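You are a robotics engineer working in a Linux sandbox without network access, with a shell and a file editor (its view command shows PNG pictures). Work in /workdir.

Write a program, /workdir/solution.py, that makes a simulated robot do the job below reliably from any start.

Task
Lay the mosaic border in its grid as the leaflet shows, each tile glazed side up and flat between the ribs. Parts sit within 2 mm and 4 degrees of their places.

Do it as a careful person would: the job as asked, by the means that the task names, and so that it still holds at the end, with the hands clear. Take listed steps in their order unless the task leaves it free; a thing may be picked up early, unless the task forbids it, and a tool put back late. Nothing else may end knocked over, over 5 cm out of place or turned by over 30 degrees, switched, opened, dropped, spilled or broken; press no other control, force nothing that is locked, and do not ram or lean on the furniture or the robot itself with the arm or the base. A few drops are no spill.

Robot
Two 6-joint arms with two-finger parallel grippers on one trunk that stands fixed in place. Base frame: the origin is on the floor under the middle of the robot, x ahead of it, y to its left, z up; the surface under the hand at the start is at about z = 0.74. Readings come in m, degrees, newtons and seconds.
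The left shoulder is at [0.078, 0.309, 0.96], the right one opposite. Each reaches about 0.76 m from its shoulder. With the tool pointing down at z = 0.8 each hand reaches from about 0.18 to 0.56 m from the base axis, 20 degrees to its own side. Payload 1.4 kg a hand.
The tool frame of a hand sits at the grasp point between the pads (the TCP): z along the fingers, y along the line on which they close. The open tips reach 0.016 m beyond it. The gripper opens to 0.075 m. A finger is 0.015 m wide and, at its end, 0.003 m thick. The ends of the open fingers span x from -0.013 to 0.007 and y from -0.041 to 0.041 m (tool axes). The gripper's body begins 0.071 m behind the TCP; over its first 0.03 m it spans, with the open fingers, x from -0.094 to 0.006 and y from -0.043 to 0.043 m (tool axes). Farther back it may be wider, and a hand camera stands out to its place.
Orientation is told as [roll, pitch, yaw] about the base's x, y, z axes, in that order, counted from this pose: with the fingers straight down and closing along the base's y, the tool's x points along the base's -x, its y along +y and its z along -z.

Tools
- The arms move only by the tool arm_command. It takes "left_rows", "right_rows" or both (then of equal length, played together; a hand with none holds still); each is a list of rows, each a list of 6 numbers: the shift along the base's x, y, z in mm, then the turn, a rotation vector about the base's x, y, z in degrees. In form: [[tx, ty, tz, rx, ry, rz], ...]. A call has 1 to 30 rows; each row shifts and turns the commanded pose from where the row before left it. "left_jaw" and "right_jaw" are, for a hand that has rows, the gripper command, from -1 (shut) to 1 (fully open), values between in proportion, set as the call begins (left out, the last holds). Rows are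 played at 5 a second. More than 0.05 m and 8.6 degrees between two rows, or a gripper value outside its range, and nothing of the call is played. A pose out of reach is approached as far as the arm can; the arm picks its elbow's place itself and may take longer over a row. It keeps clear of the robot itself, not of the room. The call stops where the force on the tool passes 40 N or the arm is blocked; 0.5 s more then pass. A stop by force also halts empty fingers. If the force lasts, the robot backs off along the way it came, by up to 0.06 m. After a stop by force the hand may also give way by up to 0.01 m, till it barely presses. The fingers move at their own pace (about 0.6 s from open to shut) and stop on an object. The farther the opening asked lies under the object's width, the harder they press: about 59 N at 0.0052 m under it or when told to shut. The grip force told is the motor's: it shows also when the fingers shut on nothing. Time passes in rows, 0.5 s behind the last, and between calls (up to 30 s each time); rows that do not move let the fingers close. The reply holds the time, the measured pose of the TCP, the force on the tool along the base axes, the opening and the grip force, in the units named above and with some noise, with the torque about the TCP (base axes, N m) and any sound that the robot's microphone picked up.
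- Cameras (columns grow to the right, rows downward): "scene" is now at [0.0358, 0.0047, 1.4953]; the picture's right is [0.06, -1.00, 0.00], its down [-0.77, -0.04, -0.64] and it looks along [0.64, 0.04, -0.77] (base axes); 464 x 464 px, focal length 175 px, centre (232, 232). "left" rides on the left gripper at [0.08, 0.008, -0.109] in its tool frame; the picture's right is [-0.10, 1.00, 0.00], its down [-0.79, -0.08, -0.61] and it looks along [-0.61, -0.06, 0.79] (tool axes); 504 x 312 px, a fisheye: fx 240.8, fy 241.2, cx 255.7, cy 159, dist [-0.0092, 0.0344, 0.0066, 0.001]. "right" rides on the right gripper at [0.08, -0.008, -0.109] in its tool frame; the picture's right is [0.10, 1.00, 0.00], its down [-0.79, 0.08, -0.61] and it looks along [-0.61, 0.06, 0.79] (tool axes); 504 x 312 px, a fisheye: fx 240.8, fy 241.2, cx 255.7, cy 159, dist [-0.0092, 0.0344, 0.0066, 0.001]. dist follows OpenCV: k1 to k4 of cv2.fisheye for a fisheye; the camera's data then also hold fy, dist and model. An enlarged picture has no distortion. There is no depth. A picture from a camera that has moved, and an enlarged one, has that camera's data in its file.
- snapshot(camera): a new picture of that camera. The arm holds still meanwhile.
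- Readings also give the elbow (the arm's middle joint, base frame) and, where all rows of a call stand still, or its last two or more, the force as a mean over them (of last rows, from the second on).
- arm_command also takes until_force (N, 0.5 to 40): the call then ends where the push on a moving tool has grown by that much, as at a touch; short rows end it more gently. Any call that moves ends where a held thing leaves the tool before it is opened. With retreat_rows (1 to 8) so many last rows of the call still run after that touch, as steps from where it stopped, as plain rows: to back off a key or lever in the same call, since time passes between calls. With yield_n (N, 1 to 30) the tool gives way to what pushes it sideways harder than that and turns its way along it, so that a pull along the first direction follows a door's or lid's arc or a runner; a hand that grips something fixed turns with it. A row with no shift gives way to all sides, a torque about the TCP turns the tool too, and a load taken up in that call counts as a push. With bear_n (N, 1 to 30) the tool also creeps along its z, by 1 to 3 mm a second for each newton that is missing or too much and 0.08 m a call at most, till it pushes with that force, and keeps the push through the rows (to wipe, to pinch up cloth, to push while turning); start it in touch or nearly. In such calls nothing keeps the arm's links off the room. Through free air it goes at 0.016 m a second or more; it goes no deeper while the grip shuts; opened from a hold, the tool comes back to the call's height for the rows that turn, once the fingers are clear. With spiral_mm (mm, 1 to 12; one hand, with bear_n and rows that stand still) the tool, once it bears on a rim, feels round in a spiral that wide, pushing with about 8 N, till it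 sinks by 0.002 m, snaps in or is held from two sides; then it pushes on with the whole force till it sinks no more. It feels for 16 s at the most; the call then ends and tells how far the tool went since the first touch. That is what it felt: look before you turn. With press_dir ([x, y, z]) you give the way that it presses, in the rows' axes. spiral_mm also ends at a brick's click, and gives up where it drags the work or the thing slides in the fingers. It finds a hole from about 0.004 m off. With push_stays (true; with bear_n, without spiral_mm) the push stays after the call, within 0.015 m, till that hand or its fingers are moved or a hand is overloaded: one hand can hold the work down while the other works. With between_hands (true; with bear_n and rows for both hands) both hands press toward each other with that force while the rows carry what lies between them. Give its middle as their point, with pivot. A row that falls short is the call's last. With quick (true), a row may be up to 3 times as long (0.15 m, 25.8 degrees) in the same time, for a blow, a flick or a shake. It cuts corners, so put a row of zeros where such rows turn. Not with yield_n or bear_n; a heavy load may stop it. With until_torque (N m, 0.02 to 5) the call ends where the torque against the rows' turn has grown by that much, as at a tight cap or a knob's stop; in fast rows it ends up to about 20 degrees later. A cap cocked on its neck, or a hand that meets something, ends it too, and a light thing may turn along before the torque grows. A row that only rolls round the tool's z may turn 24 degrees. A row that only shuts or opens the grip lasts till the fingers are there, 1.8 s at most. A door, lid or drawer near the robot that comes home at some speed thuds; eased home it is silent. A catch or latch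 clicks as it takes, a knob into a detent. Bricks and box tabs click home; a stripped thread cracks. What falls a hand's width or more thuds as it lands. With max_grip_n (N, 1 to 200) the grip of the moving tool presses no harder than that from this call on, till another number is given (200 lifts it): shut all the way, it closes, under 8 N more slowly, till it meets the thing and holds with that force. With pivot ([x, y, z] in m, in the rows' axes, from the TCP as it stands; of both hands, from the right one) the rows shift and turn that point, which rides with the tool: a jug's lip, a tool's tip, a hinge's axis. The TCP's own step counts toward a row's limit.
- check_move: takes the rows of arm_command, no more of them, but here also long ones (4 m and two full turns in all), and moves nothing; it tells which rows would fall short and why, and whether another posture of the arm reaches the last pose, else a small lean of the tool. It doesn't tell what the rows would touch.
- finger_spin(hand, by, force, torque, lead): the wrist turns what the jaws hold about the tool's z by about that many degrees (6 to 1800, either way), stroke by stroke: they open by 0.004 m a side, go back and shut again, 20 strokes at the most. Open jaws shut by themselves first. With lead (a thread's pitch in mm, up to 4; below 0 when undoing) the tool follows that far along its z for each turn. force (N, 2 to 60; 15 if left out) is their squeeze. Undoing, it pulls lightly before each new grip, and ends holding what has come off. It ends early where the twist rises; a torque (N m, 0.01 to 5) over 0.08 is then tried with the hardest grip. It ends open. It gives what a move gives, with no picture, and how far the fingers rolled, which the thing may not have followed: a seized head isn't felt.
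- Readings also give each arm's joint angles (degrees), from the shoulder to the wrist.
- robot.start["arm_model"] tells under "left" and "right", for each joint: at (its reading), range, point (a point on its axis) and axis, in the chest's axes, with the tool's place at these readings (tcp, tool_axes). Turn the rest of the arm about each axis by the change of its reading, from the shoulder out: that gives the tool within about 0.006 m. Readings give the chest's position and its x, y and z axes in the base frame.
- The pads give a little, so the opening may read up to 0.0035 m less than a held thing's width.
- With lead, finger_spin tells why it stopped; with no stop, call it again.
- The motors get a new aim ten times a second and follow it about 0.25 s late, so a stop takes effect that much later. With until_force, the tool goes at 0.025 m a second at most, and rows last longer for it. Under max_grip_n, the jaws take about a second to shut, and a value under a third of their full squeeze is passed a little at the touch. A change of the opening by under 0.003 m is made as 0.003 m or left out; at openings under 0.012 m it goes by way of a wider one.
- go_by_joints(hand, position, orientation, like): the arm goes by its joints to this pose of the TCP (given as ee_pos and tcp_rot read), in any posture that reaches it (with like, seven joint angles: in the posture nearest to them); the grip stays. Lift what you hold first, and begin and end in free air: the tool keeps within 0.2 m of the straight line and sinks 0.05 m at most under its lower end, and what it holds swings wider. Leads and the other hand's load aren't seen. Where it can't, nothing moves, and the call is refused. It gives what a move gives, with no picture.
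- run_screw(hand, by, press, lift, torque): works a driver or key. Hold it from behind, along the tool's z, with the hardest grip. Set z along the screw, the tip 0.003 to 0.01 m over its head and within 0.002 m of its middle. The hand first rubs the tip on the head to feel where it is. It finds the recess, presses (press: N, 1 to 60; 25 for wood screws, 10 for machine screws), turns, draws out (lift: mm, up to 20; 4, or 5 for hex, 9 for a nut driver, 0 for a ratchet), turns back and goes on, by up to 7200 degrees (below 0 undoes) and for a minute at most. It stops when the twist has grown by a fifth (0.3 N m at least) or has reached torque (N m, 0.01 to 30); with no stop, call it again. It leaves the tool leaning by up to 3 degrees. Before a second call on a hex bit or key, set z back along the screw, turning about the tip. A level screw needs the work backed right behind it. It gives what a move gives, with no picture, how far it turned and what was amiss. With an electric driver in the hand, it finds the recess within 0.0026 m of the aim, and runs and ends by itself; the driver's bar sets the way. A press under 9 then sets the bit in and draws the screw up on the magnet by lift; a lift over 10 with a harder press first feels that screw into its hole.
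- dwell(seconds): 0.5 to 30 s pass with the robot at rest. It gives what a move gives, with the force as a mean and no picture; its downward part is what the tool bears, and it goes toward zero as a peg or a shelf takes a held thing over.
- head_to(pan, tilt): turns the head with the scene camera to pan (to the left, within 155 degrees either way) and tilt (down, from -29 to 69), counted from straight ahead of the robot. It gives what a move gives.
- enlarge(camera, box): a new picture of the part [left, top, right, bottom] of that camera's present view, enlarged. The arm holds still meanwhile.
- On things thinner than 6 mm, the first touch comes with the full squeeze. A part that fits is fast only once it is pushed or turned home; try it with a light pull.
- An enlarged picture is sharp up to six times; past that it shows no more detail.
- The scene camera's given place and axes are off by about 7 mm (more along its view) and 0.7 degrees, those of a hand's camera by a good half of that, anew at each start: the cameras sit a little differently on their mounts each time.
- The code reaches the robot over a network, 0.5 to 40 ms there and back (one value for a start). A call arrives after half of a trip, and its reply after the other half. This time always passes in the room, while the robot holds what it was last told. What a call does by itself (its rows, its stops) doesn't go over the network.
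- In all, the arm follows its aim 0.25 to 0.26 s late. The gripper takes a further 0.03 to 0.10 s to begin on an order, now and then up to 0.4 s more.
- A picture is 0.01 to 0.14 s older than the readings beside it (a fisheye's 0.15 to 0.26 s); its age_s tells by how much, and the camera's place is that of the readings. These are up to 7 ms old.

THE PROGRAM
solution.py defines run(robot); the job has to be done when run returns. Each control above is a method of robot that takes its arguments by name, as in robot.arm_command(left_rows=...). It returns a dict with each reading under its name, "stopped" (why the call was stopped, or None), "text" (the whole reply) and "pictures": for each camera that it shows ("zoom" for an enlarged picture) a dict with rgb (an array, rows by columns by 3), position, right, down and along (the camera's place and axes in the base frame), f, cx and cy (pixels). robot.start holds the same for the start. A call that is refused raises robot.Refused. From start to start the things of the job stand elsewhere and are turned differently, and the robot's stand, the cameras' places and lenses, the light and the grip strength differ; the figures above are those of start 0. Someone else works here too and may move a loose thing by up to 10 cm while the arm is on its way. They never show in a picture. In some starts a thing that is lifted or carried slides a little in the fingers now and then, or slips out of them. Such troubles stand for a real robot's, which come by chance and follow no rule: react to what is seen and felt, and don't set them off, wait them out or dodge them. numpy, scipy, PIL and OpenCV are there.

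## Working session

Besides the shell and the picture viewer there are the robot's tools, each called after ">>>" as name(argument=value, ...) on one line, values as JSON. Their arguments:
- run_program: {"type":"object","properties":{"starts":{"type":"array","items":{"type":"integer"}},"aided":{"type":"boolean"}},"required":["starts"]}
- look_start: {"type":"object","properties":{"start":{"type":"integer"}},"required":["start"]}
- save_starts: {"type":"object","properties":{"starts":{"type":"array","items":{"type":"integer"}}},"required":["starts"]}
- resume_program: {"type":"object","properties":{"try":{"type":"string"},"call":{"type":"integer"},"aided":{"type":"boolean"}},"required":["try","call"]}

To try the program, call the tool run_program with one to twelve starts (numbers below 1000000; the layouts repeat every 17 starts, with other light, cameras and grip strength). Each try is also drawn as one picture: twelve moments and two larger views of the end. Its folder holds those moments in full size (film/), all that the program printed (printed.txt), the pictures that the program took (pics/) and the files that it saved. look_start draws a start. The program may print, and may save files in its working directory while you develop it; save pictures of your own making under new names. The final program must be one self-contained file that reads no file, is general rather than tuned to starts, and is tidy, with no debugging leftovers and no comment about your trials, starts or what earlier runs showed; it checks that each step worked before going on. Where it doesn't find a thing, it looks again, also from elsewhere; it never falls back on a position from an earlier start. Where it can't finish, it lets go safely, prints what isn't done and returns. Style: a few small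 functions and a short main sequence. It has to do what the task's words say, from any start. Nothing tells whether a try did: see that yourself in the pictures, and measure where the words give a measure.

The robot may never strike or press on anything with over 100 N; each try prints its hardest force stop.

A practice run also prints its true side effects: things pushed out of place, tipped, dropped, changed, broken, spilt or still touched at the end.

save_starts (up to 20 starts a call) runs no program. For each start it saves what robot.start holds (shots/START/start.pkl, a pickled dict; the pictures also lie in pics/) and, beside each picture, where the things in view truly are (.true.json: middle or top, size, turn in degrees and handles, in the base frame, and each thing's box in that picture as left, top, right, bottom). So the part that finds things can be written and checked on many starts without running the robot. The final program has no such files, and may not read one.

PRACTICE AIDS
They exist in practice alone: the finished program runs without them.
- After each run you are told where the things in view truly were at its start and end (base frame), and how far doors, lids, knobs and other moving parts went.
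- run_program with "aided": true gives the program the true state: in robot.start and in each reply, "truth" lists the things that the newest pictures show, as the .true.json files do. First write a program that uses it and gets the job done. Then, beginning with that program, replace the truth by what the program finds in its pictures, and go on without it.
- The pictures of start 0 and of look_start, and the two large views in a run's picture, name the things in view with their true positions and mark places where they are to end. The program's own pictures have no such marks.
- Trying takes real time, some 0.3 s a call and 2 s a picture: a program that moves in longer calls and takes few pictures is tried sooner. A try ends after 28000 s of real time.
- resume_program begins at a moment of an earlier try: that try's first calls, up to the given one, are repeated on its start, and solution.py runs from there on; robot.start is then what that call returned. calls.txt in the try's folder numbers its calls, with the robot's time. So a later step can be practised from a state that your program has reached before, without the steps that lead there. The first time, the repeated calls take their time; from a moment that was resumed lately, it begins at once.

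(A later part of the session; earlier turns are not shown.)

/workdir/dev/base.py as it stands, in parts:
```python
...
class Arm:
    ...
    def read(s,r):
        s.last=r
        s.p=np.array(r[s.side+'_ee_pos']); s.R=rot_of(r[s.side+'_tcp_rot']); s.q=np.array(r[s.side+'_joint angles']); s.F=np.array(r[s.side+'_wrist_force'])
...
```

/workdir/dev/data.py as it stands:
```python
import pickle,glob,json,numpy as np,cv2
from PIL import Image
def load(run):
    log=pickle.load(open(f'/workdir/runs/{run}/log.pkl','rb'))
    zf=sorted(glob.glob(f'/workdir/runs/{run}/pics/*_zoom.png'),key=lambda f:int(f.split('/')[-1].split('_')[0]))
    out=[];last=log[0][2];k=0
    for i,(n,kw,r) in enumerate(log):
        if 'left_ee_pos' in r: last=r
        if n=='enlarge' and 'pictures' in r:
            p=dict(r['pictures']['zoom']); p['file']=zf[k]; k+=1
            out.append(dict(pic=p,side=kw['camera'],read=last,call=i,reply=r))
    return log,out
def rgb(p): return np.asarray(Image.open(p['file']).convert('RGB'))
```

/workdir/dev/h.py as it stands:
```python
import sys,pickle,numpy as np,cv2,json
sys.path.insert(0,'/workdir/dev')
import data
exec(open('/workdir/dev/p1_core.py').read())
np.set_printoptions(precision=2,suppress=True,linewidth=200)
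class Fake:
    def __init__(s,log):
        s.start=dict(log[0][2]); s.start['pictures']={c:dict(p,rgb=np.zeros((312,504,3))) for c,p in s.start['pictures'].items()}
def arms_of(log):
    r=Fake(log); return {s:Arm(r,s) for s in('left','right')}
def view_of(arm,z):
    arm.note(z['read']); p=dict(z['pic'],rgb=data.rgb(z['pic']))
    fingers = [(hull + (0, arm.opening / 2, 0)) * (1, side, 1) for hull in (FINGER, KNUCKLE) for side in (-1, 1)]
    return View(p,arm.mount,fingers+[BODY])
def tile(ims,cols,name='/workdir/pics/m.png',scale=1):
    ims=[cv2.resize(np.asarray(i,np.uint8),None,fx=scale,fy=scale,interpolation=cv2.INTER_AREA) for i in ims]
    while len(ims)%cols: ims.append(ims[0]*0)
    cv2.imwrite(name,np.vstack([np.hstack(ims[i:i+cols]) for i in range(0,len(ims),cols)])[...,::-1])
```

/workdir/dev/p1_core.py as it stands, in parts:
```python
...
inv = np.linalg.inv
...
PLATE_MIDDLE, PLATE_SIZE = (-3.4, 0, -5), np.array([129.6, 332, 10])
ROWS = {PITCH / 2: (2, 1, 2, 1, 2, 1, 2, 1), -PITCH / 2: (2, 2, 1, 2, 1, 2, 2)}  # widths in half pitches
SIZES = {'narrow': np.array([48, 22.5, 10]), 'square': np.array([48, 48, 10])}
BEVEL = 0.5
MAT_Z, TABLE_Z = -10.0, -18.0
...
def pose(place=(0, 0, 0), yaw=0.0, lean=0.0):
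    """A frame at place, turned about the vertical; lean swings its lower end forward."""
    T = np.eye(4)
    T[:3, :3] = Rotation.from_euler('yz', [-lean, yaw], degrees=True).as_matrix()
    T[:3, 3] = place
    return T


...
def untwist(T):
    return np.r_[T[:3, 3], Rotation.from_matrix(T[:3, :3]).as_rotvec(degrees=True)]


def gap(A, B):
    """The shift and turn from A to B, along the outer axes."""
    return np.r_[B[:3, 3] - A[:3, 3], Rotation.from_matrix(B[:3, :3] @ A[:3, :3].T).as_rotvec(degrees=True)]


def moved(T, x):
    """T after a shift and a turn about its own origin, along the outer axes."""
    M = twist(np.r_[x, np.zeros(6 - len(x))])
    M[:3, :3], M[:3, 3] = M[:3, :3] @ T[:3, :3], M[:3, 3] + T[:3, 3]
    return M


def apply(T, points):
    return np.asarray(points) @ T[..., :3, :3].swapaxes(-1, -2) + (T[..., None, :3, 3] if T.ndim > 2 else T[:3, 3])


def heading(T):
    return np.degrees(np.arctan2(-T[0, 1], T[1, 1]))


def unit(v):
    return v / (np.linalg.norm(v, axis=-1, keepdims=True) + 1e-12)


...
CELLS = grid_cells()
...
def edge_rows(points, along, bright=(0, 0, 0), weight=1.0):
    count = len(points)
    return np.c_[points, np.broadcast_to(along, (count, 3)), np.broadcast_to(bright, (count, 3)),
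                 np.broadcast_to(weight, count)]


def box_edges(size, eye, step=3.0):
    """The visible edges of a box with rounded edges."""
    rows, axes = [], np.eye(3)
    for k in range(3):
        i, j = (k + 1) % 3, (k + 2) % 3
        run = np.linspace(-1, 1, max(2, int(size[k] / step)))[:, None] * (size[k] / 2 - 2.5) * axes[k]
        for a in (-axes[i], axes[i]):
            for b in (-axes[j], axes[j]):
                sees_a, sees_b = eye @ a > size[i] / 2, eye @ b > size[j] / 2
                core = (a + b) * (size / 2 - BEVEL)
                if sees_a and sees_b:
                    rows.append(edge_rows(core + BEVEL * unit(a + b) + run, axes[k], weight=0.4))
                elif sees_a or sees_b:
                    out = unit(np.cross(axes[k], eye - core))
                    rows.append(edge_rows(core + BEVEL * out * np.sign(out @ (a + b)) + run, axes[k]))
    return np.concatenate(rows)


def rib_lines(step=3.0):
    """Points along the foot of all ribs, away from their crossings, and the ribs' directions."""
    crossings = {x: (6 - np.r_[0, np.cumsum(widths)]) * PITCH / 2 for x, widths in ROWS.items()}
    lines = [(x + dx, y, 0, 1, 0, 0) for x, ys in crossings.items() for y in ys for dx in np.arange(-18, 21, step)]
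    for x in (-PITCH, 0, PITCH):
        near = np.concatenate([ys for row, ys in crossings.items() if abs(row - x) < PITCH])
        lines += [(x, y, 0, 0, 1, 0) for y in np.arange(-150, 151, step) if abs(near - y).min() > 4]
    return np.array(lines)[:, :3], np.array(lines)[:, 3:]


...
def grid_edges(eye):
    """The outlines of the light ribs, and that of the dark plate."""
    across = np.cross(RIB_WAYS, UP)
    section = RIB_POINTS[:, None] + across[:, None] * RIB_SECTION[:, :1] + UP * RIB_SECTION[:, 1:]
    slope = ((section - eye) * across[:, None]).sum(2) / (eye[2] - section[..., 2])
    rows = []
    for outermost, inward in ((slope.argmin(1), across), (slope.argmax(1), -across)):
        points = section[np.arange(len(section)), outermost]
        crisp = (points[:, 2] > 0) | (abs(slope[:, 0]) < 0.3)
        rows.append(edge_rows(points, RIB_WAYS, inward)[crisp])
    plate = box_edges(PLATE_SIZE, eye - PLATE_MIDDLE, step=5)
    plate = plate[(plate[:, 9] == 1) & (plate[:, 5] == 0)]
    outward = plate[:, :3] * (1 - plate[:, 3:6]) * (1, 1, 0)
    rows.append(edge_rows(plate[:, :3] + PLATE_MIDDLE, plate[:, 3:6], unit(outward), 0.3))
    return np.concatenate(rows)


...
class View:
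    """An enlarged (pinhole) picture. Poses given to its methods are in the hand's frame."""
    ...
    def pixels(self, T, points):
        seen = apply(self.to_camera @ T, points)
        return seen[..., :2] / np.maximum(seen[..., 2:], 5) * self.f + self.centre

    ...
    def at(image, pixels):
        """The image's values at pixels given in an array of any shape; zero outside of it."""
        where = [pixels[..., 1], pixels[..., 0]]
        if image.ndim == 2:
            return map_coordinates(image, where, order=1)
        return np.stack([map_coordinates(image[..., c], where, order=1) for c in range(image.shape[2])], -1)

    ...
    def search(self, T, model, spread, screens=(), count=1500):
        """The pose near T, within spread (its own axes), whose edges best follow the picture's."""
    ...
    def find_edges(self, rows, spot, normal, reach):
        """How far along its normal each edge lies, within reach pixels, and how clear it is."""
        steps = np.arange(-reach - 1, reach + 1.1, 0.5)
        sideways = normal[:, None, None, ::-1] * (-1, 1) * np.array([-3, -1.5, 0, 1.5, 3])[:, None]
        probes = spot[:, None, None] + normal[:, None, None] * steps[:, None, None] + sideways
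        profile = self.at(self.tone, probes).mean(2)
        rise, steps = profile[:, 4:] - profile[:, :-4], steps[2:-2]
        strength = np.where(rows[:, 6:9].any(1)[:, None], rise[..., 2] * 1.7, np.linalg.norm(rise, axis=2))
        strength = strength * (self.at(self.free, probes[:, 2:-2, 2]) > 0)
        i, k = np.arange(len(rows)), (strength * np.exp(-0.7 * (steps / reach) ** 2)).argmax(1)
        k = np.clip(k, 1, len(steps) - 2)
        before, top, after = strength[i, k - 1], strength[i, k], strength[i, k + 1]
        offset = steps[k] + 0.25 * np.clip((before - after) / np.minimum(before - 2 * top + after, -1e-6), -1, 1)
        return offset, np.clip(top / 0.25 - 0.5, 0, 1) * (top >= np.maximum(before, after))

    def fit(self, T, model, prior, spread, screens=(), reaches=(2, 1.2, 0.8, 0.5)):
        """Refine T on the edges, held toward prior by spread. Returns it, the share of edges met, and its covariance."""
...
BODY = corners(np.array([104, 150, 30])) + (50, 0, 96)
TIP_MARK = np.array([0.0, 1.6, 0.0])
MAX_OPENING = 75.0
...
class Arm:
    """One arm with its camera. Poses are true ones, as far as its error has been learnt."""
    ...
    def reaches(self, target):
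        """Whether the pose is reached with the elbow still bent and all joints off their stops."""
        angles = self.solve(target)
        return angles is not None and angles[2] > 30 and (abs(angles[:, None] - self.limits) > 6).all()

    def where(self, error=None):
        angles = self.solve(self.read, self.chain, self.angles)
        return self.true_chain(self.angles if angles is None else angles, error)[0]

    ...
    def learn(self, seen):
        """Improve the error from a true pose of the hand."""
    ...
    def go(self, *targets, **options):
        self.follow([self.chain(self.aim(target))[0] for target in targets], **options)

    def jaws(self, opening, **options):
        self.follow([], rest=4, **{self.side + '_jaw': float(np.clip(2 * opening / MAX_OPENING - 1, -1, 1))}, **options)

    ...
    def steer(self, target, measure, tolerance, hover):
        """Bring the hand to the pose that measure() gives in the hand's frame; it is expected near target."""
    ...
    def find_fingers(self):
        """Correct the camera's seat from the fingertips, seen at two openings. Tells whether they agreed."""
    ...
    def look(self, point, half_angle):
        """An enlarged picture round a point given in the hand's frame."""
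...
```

```bash
cd /workdir && head -75 runs/010_start0/printed.txt; cat > dev/ov.py <<'EOF'
from h import *
run=sys.argv[1];log,zs=data.load(run);fits=pickle.load(open(f'/workdir/runs/{run}/fits.pkl','rb'))
byc={z['call']:z for z in zs}
if len(sys.argv)==2:
    for z in zs: print(z['call'],z['side'],[(f['name'],round(f['share'],2)) for f in fits if f['call']==z['call']])
    sys.exit()
ims=[];sc=float(sys.argv[3])
for c in map(int,sys.argv[4:]):
    c=max(k for k in byc if k<=c)
    im=cv2.resize((255*(data.rgb(byc[c]['pic'])/255)**0.7).astype(np.uint8),None,fx=sc,fy=sc,interpolation=cv2.INTER_CUBIC)
    for f in fits:
        if f['call']==c:
            for p in f['spot']:
                x,y=((p+0.5)*sc-0.5).round().astype(int)
                if 0<=x<im.shape[1]-1 and 0<=y<im.shape[0]-1: im[y:y+1+(sc>1.4),x:x+1+(sc>1.4)]=(0,255,255) if f['size'] is not None else (255,0,255)
    cv2.putText(im,str(c)+' '+' '.join('%.2f'%f['share'] for f in fits if f['call']==c)[:40],(5,15),0,0.5,(255,255,0));ims.append(im)
tile(ims,int(sys.argv[2]))
EOF
cd dev; python3 ov.py 010_start0
```

```text
left [ 0.9   0.36  2.9  -0.1   0.   -0.05] 0.1853702970808513
left [-0.22  3.23 -1.62  0.74  0.81  0.64] 0.8680851063829788
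left [ 1.41 -0.93  1.55  0.4   0.06  0.01] 0.8965224766751484
left [-1.87  0.66 -1.29  0.28  0.22 -0.22] 0.7745530713541398
left [ 1.11  1.37  1.23  0.03 -0.    0.21] 0.7274849220660325
above [-30.07 102.9   11.08  -0.09  -4.74  -0.08] 0.7760783844457763
touch 1 [-30.05 102.83   3.18  -0.07  -4.74  -0.09] 2.6844035550285525 0.7934742151133521 [-0.2, -0.2, 0.0]
touch -2 [-29.79 102.66   1.57  -0.09  -4.82  -0.09] 0.9859339497617157 0.7480879541108986 [1.3, 0.6, 3.2]
touch -5 [-29.8  102.66   1.53  -0.06  -4.85  -0.09] -0.008376965692946214 0.772395406267383 [0.6, 0.2, 7.5]
touch -8 [-29.8  102.7    1.45  -0.06  -4.85  -0.1 ] -0.5069222515213596 0.7801359455968407 [2.5, -0.9, 13.4]
above [-30.48 102.9   10.99  -0.31 -24.7   -0.19] 0.7557289679348469
touch 1 [-31.2  103.28   2.92  -0.24 -24.57  -0.22] 1.832809043780344 0.7362839410451727 [-0.7, 0.2, 0.6]
touch -2 [-30.59 102.88   1.56  -0.29 -24.66  -0.23] 0.1353301202499324 0.7464474232369607 [-1.1, -0.3, 3.9]
touch -5 [-30.59 102.84   1.36   0.08 -24.9   -0.34] -0.5473815748517836 0.7721348042038735 [-1.2, 0.5, 8.6]
touch -8 [-30.58 102.85   1.34   0.12 -25.03  -0.33] -1.6450395983725912 0.7543546225993748 [-3.7, 1.5, 15.5]
  tile [ 1.3  -0.99 -3.95  0.02  0.74 -0.09] 0.57 [0.25 0.08 0.35 0.41 0.32 0.27]
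   steer 20 [ 2.15  0.1  -6.41  0.29  0.64  0.37]
  tile [-0.08  0.27  0.18 -0.01  0.2   0.08] 0.63 [0.22 0.08 0.3  0.37 0.28 0.24]
   steer 20 [-0.17 -0.14  0.53  0.07  0.56 -0.09]
  tile [ 0.01 -0.1   0.5   0.11 -0.03 -0.1 ] 0.48 [0.22 0.07 0.27 0.39 0.3  0.26]
   steer 0 [-0.75  0.23  0.65 -0.05 -0.35 -0.13]
width 47.0
  held [ 0.15  0.08 -0.08  0.15  0.5   0.17] 0.7 [0.4  0.17 0.48 0.65 0.41 0.41]
  held [ 1.65  0.07 -1.87  0.49  1.1   0.25] 0.68 [0.36 0.15 0.46 0.74 0.49 0.48]
  grid [0.97 1.44 0.86 0.04 0.14 0.22] 0.75
   steer 12 [ 1.87 -0.5  -4.7   0.56  0.68  0.28]
  held [ 2.12 -0.14 -2.85  0.36  0.6   0.22] 0.69 [0.33 0.14 0.41 0.75 0.44 0.51]
  grid [0.67 1.68 0.77 0.09 0.12 0.23] 0.73
   steer 0 [ 0.01 -0.34 -0.8  -0.21 -0.87 -0.09]
  held [ 2.8  -0.29 -3.63  0.82  0.65 -0.01] 0.56 [0.31 0.16 0.33 0.78 0.37 0.49]
  grid [0.88 1.64 0.84 0.02 0.14 0.26] 0.73
   steer 0 [ 1.01 -0.27 -1.06  0.35  0.25 -0.35]
  held [ 2.69 -0.35 -3.84  0.48 -0.34  0.26] 0.72 [0.27 0.14 0.32 0.74 0.38 0.48]
  grid [0.82 1.56 0.67 0.02 0.05 0.19] 0.78
   steer 0 [-0.37 -0.28 -0.33 -0.02 -0.76  0.32]
LAID [ 0.75  0.41 -0.38 -0.24  3.31 -0.11] 0.7203389830508474 0.706806282722513
  tile [ 1.81 -0.23 -5.29  0.02  0.33 -0.17] 0.58 [0.41 0.08 0.56 0.48 0.39 0.32]
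   steer 20 [ 1.57  0.73 -7.37  0.3   0.5   0.14]
  tile [ 0.16 -0.17 -0.25  0.02 -0.11 -0.16] 0.68 [0.34 0.08 0.46 0.46 0.37 0.26]
   steer 20 [ 0.62 -0.01  0.06 -0.02 -0.19 -0.27]
  tile [ 0.16 -0.    0.49  0.08 -0.05  0.37] 0.59 [0.35 0.1  0.43 0.46 0.34 0.27]
   steer 0 [-0.63 -0.11 -0.38 -0.03 -0.23  0.67]
width 21.4
  held [ 0.53  0.24 -0.42 -0.24 -0.07 -0.25] 0.82 [0.51 0.34 0.57 1.31 0.49 0.94]
  held [ 0.64  0.48 -0.9  -0.39  0.36  0.04] 0.58 [0.61 0.44 0.74 1.5  0.64 1.17]
  grid [0.87 1.42 0.57 0.08 0.16 0.2 ] 0.74
   steer 12 [-0.49 -0.4  -3.89 -0.16  0.47  0.48]
  held [ 2.85 -0.21 -2.52 -0.77  2.58  0.06] 0.57 [0.47 0.28 0.64 1.61 0.93 0.83]
  grid [0.94 1.76 0.5  0.14 0.16 0.24] 0.73
   steer 0 [ 2.06 -0.56 -1.09 -0.3   2.18 -0.17]
  held [ 2.11 -0.25 -2.32 -0.87  1.05 -0.18] 0.69 [0.52 0.34 0.65 1.47 0.62 0.91]
  grid [0.89 1.71 0.34 0.22 0.14 0.25] 0.67
   steer 0 [-0.8  -0.64  0.47 -0.37 -1.71 -0.31]
  held [ 2.93 -0.24 -2.35 -0.87  2.62 -0.25] 0.6 [0.48 0.29 0.66 1.63 0.75 0.82]
  grid [0.92 1.75 0.56 0.1  0.17 0.27] 0.69
   steer 0 [ 1.01 -0.36  1.02 -0.02  0.82 -0.29]
  held [ 2.08 -0.33 -2.33 -0.82  1.3  -0.46] 0.71 [0.52 0.2  0.65 1.26 0.61 0.52]
  grid [0.95 1.71 0.66 0.14 0.15 0.23] 0.73
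   steer 0 [-0.79  0.71 -0.73  0.11 -0.68 -0.22]
  held [ 2.1  -0.23 -2.32 -0.61  1.15 -0.32] 0.79 [0.48 0.33 0.59 1.38 0.58 0.89]
  grid [0.81 1.64 0.66 0.17 0.15 0.19] 0.72
   steer 0 [-0.67  0.37 -0.24  0.27 -0.34 -0.11]
LAID [ 1.38 -0.34 -1.61  0.11  2.72 -0.12] 0.6510463613449423 0.7575757575757576
  tile [ 0.91 -0.25 -3.59  0.04  0.75  0.04] 0.67 [0.23 0.07 0.28 0.37 0.28 0.26]
   steer 20 [ 0.46  0.79 -5.89  0.1   0.77  0.53]
  tile [ 0.33  0.02 -0.68  0.    0.07  0.04] 0.34 [0.57 0.25 0.7  0.46 0.44 0.44]
   steer 20 [-0.08  0.35 -0.57  0.09  0.26 -0.33]
  tile [-0.36 -0.27  1.16  0.11 -0.06 -0.3 ] 0.64 [0.24 0.06 0.22 0.33 0.23 0.23]
   steer 0 [-0.34 -0.12  1.13  0.2   0.   -0.13]
  tile [-0.14  0.37  0.02 -0.16  0.11  0.02] 0.61 [0.24 0.06 0.23 0.33 0.25 0.25]
   steer 0 [ 0.12 -0.68  0.25 -0.05  0.11 -0.03]
width 46.9
  held [-1.31  0.28  0.07 -0.55  0.59 -0.33] 0.74 [0.34 0.12 0.33 0.53 0.32 0.35]
  held [-0.21  0.02 -0.39 -0.34  1.04 -0.11] 0.77 [0.45 0.15 0.46 0.57 0.38 0.43]
  grid [0.61 1.22 0.03 0.19 0.13 0.12] 0.81
4 left []
6 left []
9 left [('grid_edges', np.float64(0.87))]
11 left [('grid_edges', np.float64(0.9))]
13 left [('grid_edges', np.float64(0.77))]
15 left [('grid_edges', np.float64(0.73))]
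19 left [('grid_edges', np.float64(0.78))]
21 left [('grid_edges', np.float64(0.79))]
23 left [('grid_edges', np.float64(0.75))]
25 left [('grid_edges', np.float64(0.77))]
27 left [('grid_edges', np.float64(0.78))]
31 left [('grid_edges', np.float64(0.76))]
33 left [('grid_edges', np.float64(0.74))]
35 left [('grid_edges', np.float64(0.75))]
37 left [('grid_edges', np.float64(0.77))]
39 left [('grid_edges', np.float64(0.75))]
44 left [('edges', np.float64(0.57))]
46 left [('edges', np.float64(0.63))]
48 left [('edges', np.float64(0.48))]
51 left [('edges', np.float64(0.7))]
54 left [('edges', np.float64(0.68)), ('grid_edges', np.float64(0.75))]
56 left [('edges', np.float64(0.69)), ('grid_edges', np.float64(0.73))]
58 left [('edges', np.float64(0.56)), ('grid_edges', np.float64(0.73))]
60 left [('edges', np.float64(0.72)), ('grid_edges', np.float64(0.78))]
63 left [('grid_edges', np.float64(0.72)), ('edges', np.float64(0.71))]
67 left [('edges', np.float64(0.58))]
69 left [('edges', np.float64(0.68))]
71 left [('edges', np.float64(0.59))]
74 left [('edges', np.float64(0.82))]
77 left [('edges', np.float64(0.58)), ('grid_edges', np.float64(0.74))]
79 left [('edges', np.float64(0.57)), ('grid_edges', np.float64(0.73))]
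81 left [('edges', np.float64(0.69)), ('grid_edges', np.float64(0.67))]
83 left [('edges', np.float64(0.6)), ('grid_edges', np.float64(0.69))]
85 left [('edges', np.float64(0.71)), ('grid_edges', np.float64(0.73))]
87 left [('edges', np.float64(0.79)), ('grid_edges', np.float64(0.72))]
90 left [('grid_edges', np.float64(0.65)), ('edges', np.float64(0.76))]
94 left [('edges', np.float64(0.67))]
96 left [('edges', np.float64(0.34))]
98 left [('edges', np.float64(0.64))]
100 left [('edges', np.float64(0.61))]
103 left [('edges', np.float64(0.74))]
106 left [('edges', np.float64(0.77)), ('grid_edges', np.float64(0.81))]
108 left [('edges', np.float64(0.61)), ('grid_edges', np.float64(0.79))]
110 left [('edges', np.float64(0.63)), ('grid_edges', np.float64(0.77))]
112 left [('edges', np.float64(0.7)), ('grid_edges', np.float64(0.77))]
114 left [('edges', np.float64(0.63)), ('grid_edges', np.float64(0.77))]
116 left [('edges', np.float64(0.63)), ('grid_edges', np.float64(0.81))]
118 left [('edges', np.float64(0.72)), ('grid_edges', np.float64(0.82))]
120 left [('edges', np.float64(0.79)), ('grid_edges', np.float64(0.82))]
122 left [('edges', np.float64(0.7)), ('grid_edges', np.float64(0.83))]
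124 left [('edges', np.float64(0.86)), ('grid_edges', np.float64(0.81))]
127 left [('grid_edges', np.float64(0.78)), ('edges', np.float64(0.59))]
131 left [('edges', np.float64(0.71))]
133 left [('edges', np.float64(0.87))]
135 left [('edges', np.float64(0.56))]
137 left [('edges', np.float64(0.56))]
140 left [('edges', np.float64(0.8))]
143 left [('edges', np.float64(0.48)), ('grid_edges', np.float64(0.78))]
145 left [('edges', np.float64(0.64)), ('grid_edges', np.float64(0.79))]
147 left [('edges', np.float64(0.64)), ('grid_edges', np.float64(0.8))]
149 left [('edges', np.float64(0.78)), ('grid_edges', np.float64(0.81))]
151 left [('edges', np.float64(0.73)), ('grid_edges', np.float64(0.82))]
154 left [('grid_edges', np.float64(0.83)), ('edges', np.float64(0.68))]
158 left [('edges', np.float64(0.54))]
160 left [('edges', np.float64(0.59))]
162 left [('edges', np.float64(0.48))]
165 left [('edges', np.float64(0.66))]
168 left [('edges', np.float64(0.75)), ('grid_edges', np.float64(0.74))]
170 left [('edges', np.float64(0.73)), ('grid_edges', np.float64(0.79))]
173 left [('grid_edges', np.float64(0.65)), ('edges', np.float64(0.6))]
```

```bash
cd /workdir/dev; python3 ov.py 010_start0 3 1 48 51 60 63 124 127
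```

```text
(no output)
```

View /workdir/pics/m.png

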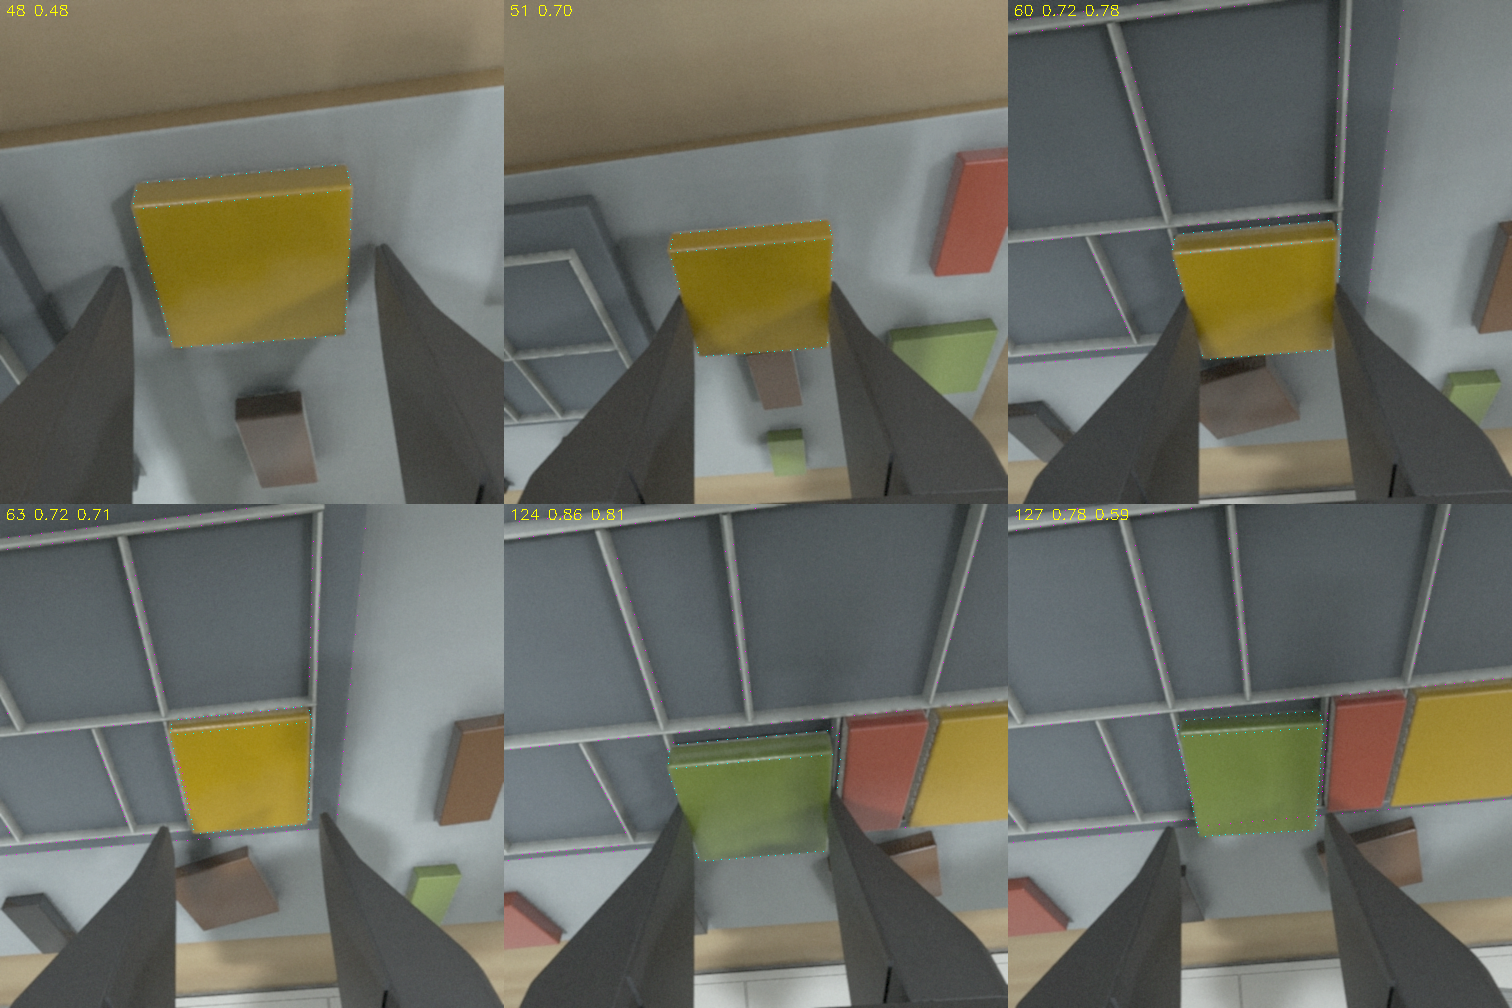

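```bash
cd /workdir/dev; cat > t11.py <<'EOF'
from h import *
log,zs=data.load('010_start0');byc={z['call']:z for z in zs}
ims=[]
for c,b in((48,(120,150,370,360)),(71,(130,150,380,360)),(63,(140,170,390,380)),(127,(160,170,410,380))):
    im=(255*(data.rgb(byc[c]['pic'])/255)**0.7).astype(np.uint8)[b[1]:b[3],b[0]:b[2]]
    ims.append(cv2.resize(im,None,fx=3,fy=3,interpolation=cv2.INTER_CUBIC))
tile(ims,2)
EOF
python3 t11.py
```

```text
(no output)
```

View /workdir/pics/m.png

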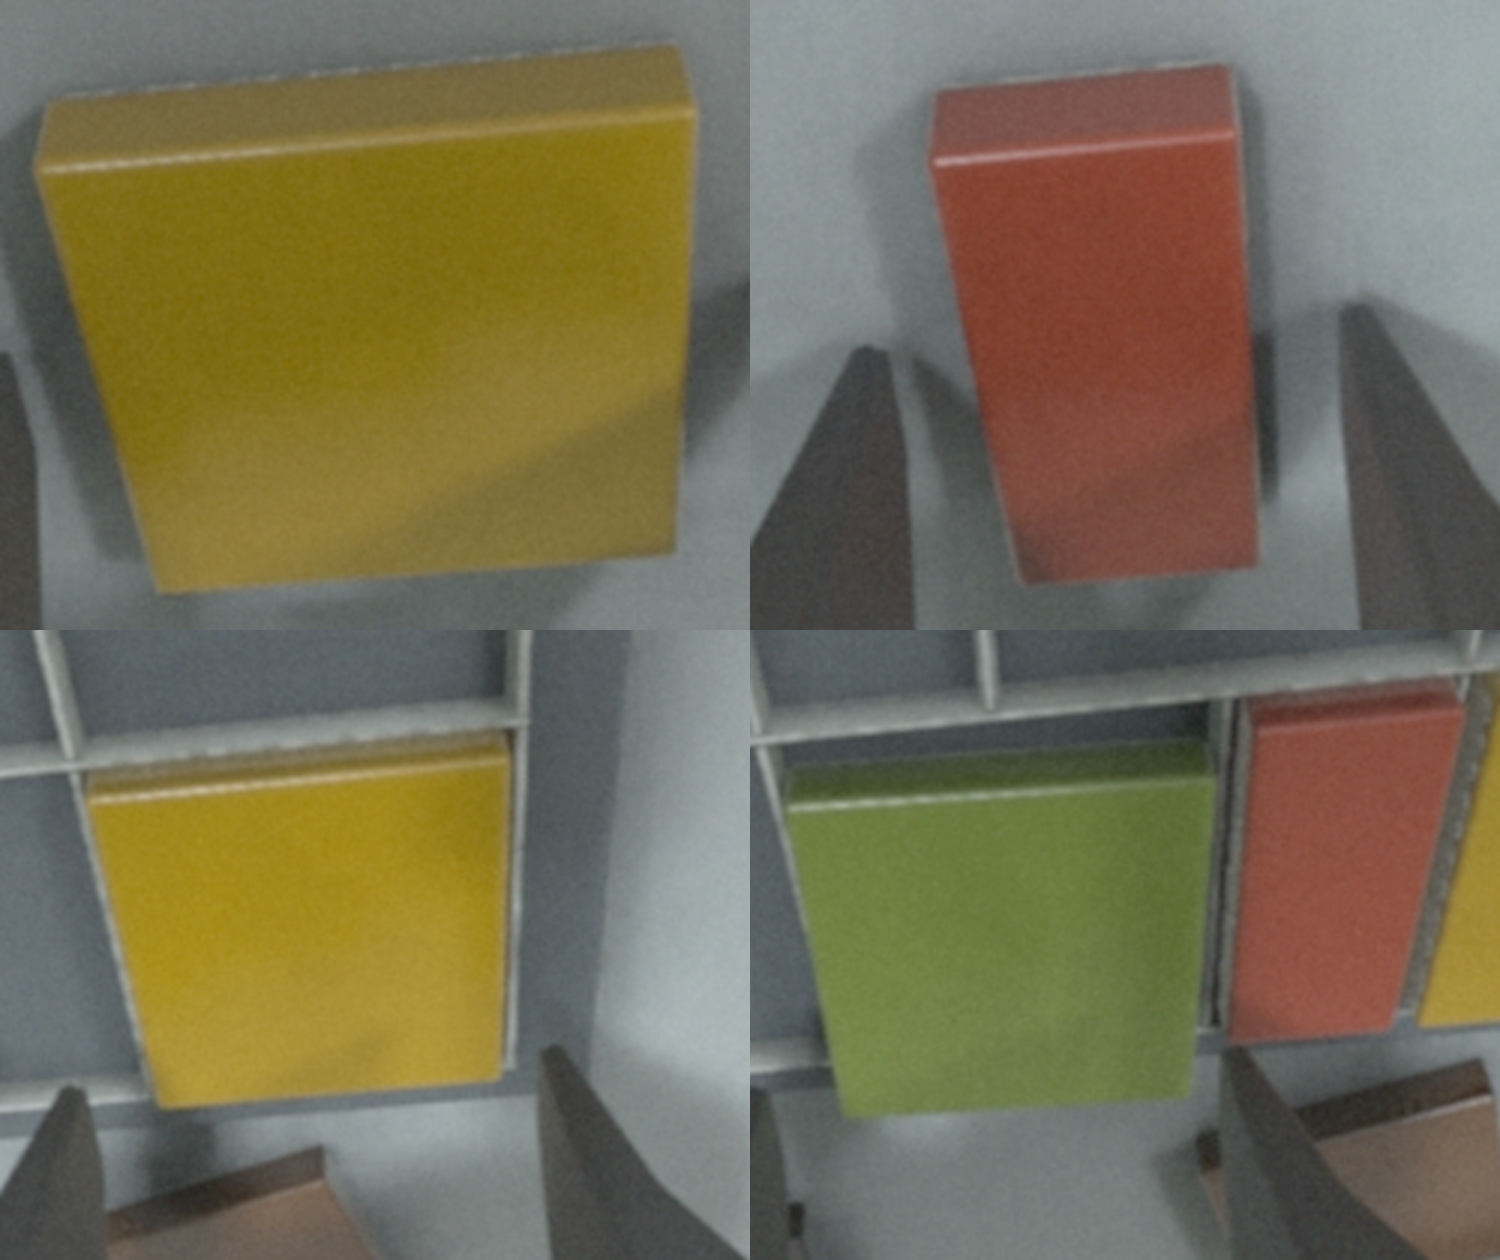

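```bash
cd /workdir/dev; cat > t12.py <<'EOF'
from h import *
import matplotlib; matplotlib.use('Agg'); import matplotlib.pyplot as plt
EOF
python3 t12.py 2>&1 | tail -1
cat > t12.py <<'EOF'
from h import *
run='010_start0';log,zs=data.load(run);fits=pickle.load(open(f'/workdir/runs/{run}/fits.pkl','rb'));byc={z['call']:z for z in zs}
F={f['call']:f for f in fits if f['size'] is not None}
ims=[]
for c in(44,67,94,131,158):
    f=F[c];z=byc[c];v=View(dict(z['pic'],rgb=data.rgb(z['pic'])),inv(f['to_camera']),[])
    size=f['size'];T=f['prior']
    # keep the prior's plane, slide the fit along the ray
    ray=f['T'][:3,3]-v.eye;n=T[:3,2];k=(T[:3,3]-v.eye)@n/(ray@n);T=T.copy();T[:3,3]=v.eye+ray*k
    print(c,k,size*k,apply(inv(T),v.eye))
    xs,ys=np.arange(-34,28,.125),np.arange(-28,28,.125)
    P=np.dstack([*np.meshgrid(xs,ys,indexing='ij'),np.full((len(xs),len(ys)),5)])
    im=v.at(v.rgb,v.pixels(T,P));im=(255*(im/255)**.7).astype(np.uint8)
    for x in(-24,24): im[np.argmin(abs(xs-x)),::6]=(0,255,255)
    for y in(-size[1]/2,size[1]/2): im[::6,np.argmin(abs(ys-y))]=(0,255,255)
    ims.append(im)
tile(ims,3)
EOF
python3 t12.py
```

```text
ModuleNotFoundError: No module named 'matplotlib'
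44 0.9707316082756917 [46.6  46.6   9.71] [-97.71   7.74 131.  ]
67 0.9609419147338559 [46.13 21.62  9.61] [-96.66   6.89 130.14]
94 0.9714297567327205 [46.63 46.63  9.71] [-104.6     6.94  122.  ]
131 0.956128277897931 [45.89 21.51  9.56] [-112.01    7.12  111.74]
158 0.9684701048870524 [46.49 46.49  9.68] [-114.25    6.09  108.12]
```

View /workdir/pics/m.png

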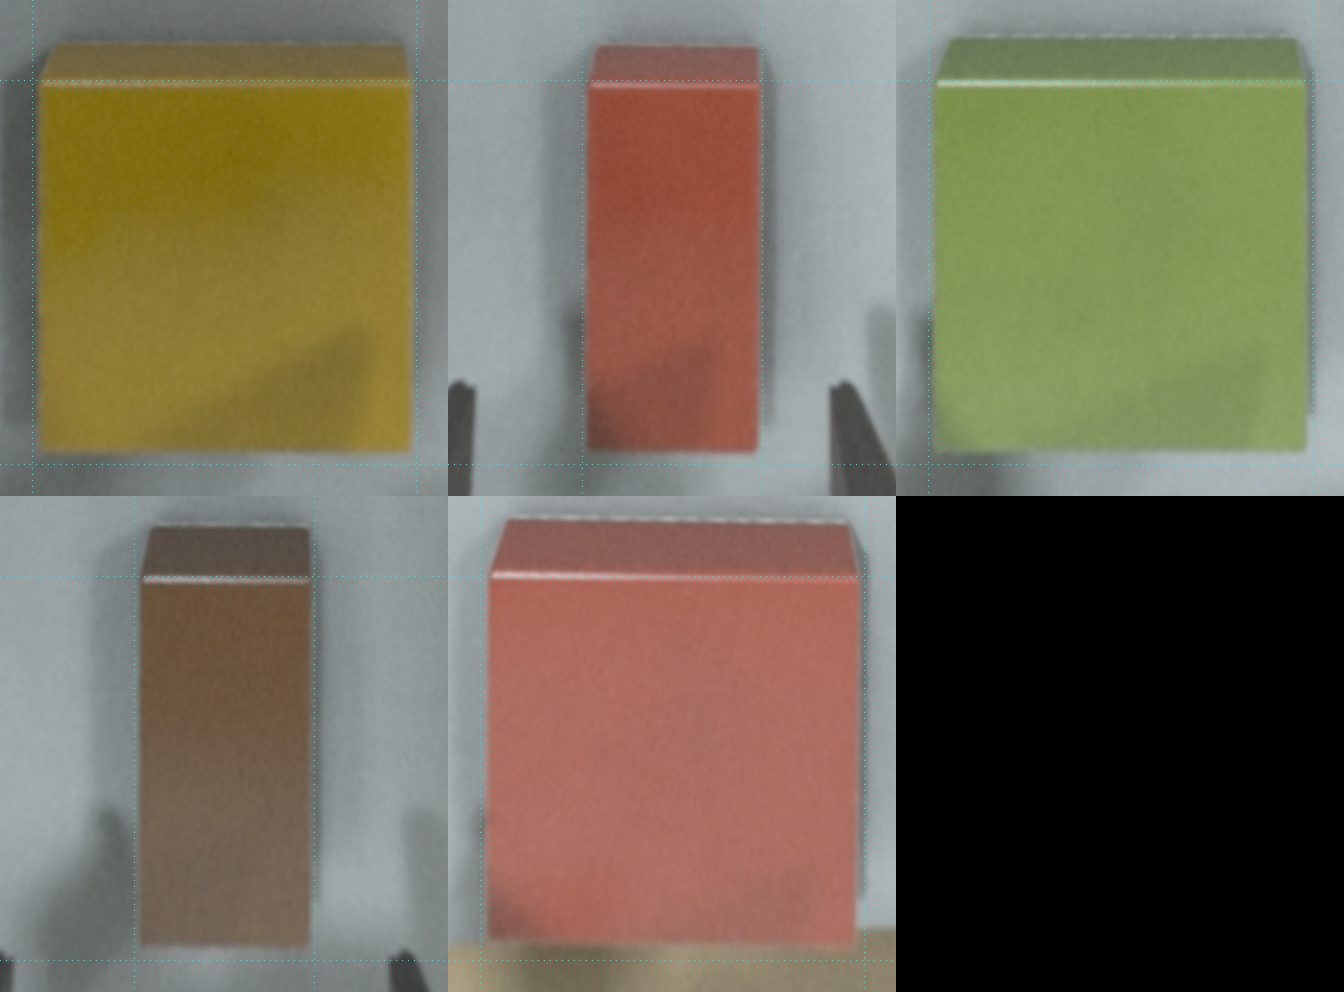

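```bash
cd /workdir/dev && python3 - <<'EOF'
s=open('p1_core.py').read()
old=s[s.index('def box_edges'):s.index('def rib_lines')]
new='''def box_edges(size, eye, rounding=0.0, shine=0.0, step=2.0):
    """The visible edges of a box. The outermost part of a rounded edge only mirrors its surroundings."""
    rows, axes = [], np.eye(3)
    for k in range(3):
        i, j = (k + 1) % 3, (k + 2) % 3
        run = np.linspace(-1, 1, max(2, int(size[k] / step) - 2))[:, None] * (size[k] / 2 - 3) * axes[k]
        for a in (-axes[i], axes[i]):
            for b in (-axes[j], axes[j]):
                core = (a + b) * (size / 2 - rounding)
                sight = unit((eye - core) * (1 - axes[k]))
                facing = np.array([sight @ a, sight @ b])
                if facing.min() > 0.25:
                    rows.append(edge_rows(core + rounding * unit(a + b) + run, axes[k], weight=0.2))
                elif facing.max() > 0.25:
                    out = np.cross(axes[k], sight)
                    rows.append(edge_rows(core + (rounding - shine) * out * np.sign(out @ (a + b)) + run, axes[k]))
    return np.concatenate(rows)


'''
s=s.replace(old,new)
s=s.replace("SIZES = {'narrow': np.array([48, 22.5, 10]), 'square': np.array([48, 48, 10])}\nBEVEL = 0.5","SIZES = {'narrow': np.array([47.5, 22, 10]), 'square': np.array([47.5, 47.5, 10])}\nROUNDING, SHINE = 1.0, 0.45")
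s=s.replace("box_edges(PLATE_SIZE, eye - PLATE_MIDDLE, step=5)","box_edges(PLATE_SIZE, eye - PLATE_MIDDLE, 0.5, step=5)")
s=s.replace("TIP_MARK = np.array([0.0, 1.6, 0.0])","TIP_MARK = np.array([0.0, 1.6, 1.4])")
s=s.replace("""        strength = np.where(rows[:, 6:9].any(1)[:, None], rise[..., 2] * 1.7, np.linalg.norm(rise, axis=2))
""","""        contrast = np.sqrt(1.5 * rise.mean(2) ** 2 + 12 * rise.var(2))
        strength = np.where(rows[:, 6:9].any(1)[:, None], rise[..., 2] * 1.7, contrast)
""")
open('p1_core.py','w').write(s)
EOF
cat > e8.py <<'EOF'
class Tile:
    def __init__(s,shape,T): s.shape,s.size,s.pose,s.laid=shape,SIZES[shape],T,False
    def edges(s,eye): return box_edges(s.size,eye,ROUNDING,SHINE)
def grip_pose(lean,depth=4.5): return pose((-(5-0.11*lean),0,5-depth),0,lean)
def run(robot):
    np.set_printoptions(precision=2,suppress=True,linewidth=200)
    tr=robot.start['truth']
    g=[t for t in tr if 'grid' in t['name']][0]
    G=pose((g['centre'][0]*1000+3.4,g['centre'][1]*1000,759),g['yaw']+90)
    tiles=[Tile(t['name'].split()[0],pose(np.multiply(t['centre'],1000),t['yaw']+90)) for t in tr if 'tile' in t['name']]
    arms=[Arm(robot,s) for s in('left','right')]
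    def screens(H,but=None): return [(inv(H)@t.pose,t.size) for t in tiles if t is not but and np.linalg.norm(t.pose[:3,3]-H[:3,3])<250]
    def see(a,spread,v=None,extra=(),search=True,but=None):
        H=a.where();T=inv(H)@G
        v=v or a.look(apply(T,apply(inv(G),H[:3,3])*[0,.6,0]) if H[2,3]>850 else (-10,0,0),27)
        sc=screens(H,but)+list(extra)
        T1=v.search(T,grid_edges,spread,sc) if search else T
        T2,share,cov=v.fit(T1,grid_edges,T,spread,sc)
        return G@inv(T2),share
    def park(a): a.go(moved(a.where(),(0,0,max(0,850-a.where()[2,3]))),pose((260,a.sign*430,900)))
    for a in arms: park(a)
    for a in arms:
      a.go(pose((240,a.sign*380,850)),rest=2);a.find_fingers();a.jaws(75)
      for p,yaw,lean,sp in(((400,100,960),0,12,14),((440,130,870),-20,10,5),((440,20,830),10,30,4),((470,120,810),0,15,3)):
        a.go(pose((p[0],G[1,3]+a.sign*p[1],p[2]),yaw*a.sign,lean),rest=2)
        H,share=see(a,[sp,sp,sp/2,sp/5,sp/5,sp/5]);print(a.side,gap(a.where(),H),share);a.learn(H)
      park(a)
    last=None
    for shape,C in CELLS:
        plan=None
        for lean in range(5,36,5):
            for a in arms:
                grip=grip_pose(lean)
                if plan or not a.reaches(G@C@grip): continue
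                for t in tiles:
                    for k in range(0,4,1+(shape=='narrow')):
                        P=t.pose@pose(yaw=90*k)
                        if not plan and not t.laid and t.shape==shape and abs(heading(P))<80 and a.sign*(P[1,3]-G[1,3])>-120 and a.reaches(P@grip): plan=a,t,P,lean
        if not plan: print('no plan');continue
        a,t,P,lean=plan;t.pose=P;print('PLAN',a.side,shape,P[:2,3],heading(P),lean)
        if last and last is not a: park(last)
        last=a
        grip=grip_pose(lean);target=t.pose@grip
        a.go(moved(a.where(),(0,0,max(0,800-a.where()[2,3]))),moved(target,(0,0,40)));a.jaws(t.size[1]+14)
        st={}
        def measure():
            H=a.where();T=inv(H)@P;T=inv(H)@moved(t.pose,(0,0,P[2,3]-t.pose[2,3]));v=a.look(T[:3,3],22);sp=[3,3,2,.4,.4,3];sc=screens(H,t)
            T2,share,cov=v.fit(v.search(T,t.edges,sp,sc),t.edges,T,sp,sc)
            print('  tile',untwist(inv(T)@T2),round(share,2),'tips over mat',round(inv(T2)[2,3]+5,2))
            st['held']=T2;t.pose=pose((H@T2)[:3,3],heading(H@T2))
            return T2@grip
        a.steer(target,measure,(2,2.5,.8,1,1.5,1.5),20)
        H=a.where();a.go(moved(H,(0,0,-11)),speed=2,rest=2);print('TOUCH');measure()
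        a.steer(H,measure,(2,2.5,.8,1,1.5,1.5),0)
        a.jaws(0);print('width',a.opening)
        picked=st['held'].copy();picked[1,3]=0
        a.go(moved(a.where(),(0,0,35)))
        def held():
            v=a.look(picked[:3,3]+(-8,0,0),27);T=picked;sp=[2,2,2,2,2,2]
            T1=v.search(T,t.edges,sp)
            T2,share,cov=v.fit(T1,t.edges,T,sp)
            T3,share3,cov=v.fit(T1,t.edges,T,[2,2,.2,.3,.3,2])
            st['held']=T3;print('  held',untwist(inv(T)@T2),round(share,2),untwist(inv(T)@T3),round(share3,2))
            return v
        held()
        goal=G@C@pose((0,0,5.8))
        def measure():
            v=held()
            H,share=see(a,[2,2,2,.4,.4,.4],v,[(st['held'],t.size)],but=t);print('  grid',gap(a.where(),H),round(share,2))
            return inv(H)@goal@inv(st['held'])
        target=goal@inv(st['held'])
        a.go(moved(target,(0,0,25)))
        a.steer(target,measure,(.6,.6,.8,1,1,.6),12)
        a.jaws(t.size[1]+4)
        a.go(moved(a.where(),(0,0,25)),speed=8,rest=2)
        t.pose=G@C;t.laid=True
        H=a.where();T=inv(H)@t.pose;v=a.look(T[:3,3],27)
        H,share=see(a,[2,2,2,.4,.4,.4],v);T=inv(H)@t.pose;sp=[2,2,2,3,3,2];sc=screens(H,t)+[(inv(H)@G@pose((x,0,2.3)),np.array([1.8,306,5.5])) for x in(-51,0)]
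        T2,share2,cov=v.fit(v.search(T,t.edges,sp,sc),t.edges,T,sp,sc)
        near=min([q for q in robot.log[-1][2]['truth'] if 'tile' in q['name']],key=lambda q:np.linalg.norm(np.multiply(q['centre'],1000)-t.pose[:3,3]))
        print('LAID',untwist(inv(T)@T2),round(share,2),round(share2,2),'truth',apply(inv(t.pose),np.multiply(near['centre'],1000)),near['tilt'])
EOF
cd .. && cat dev/p1_core.py dev/e8.py dev/logger.py > solution.py
```

```text
(no output)
```

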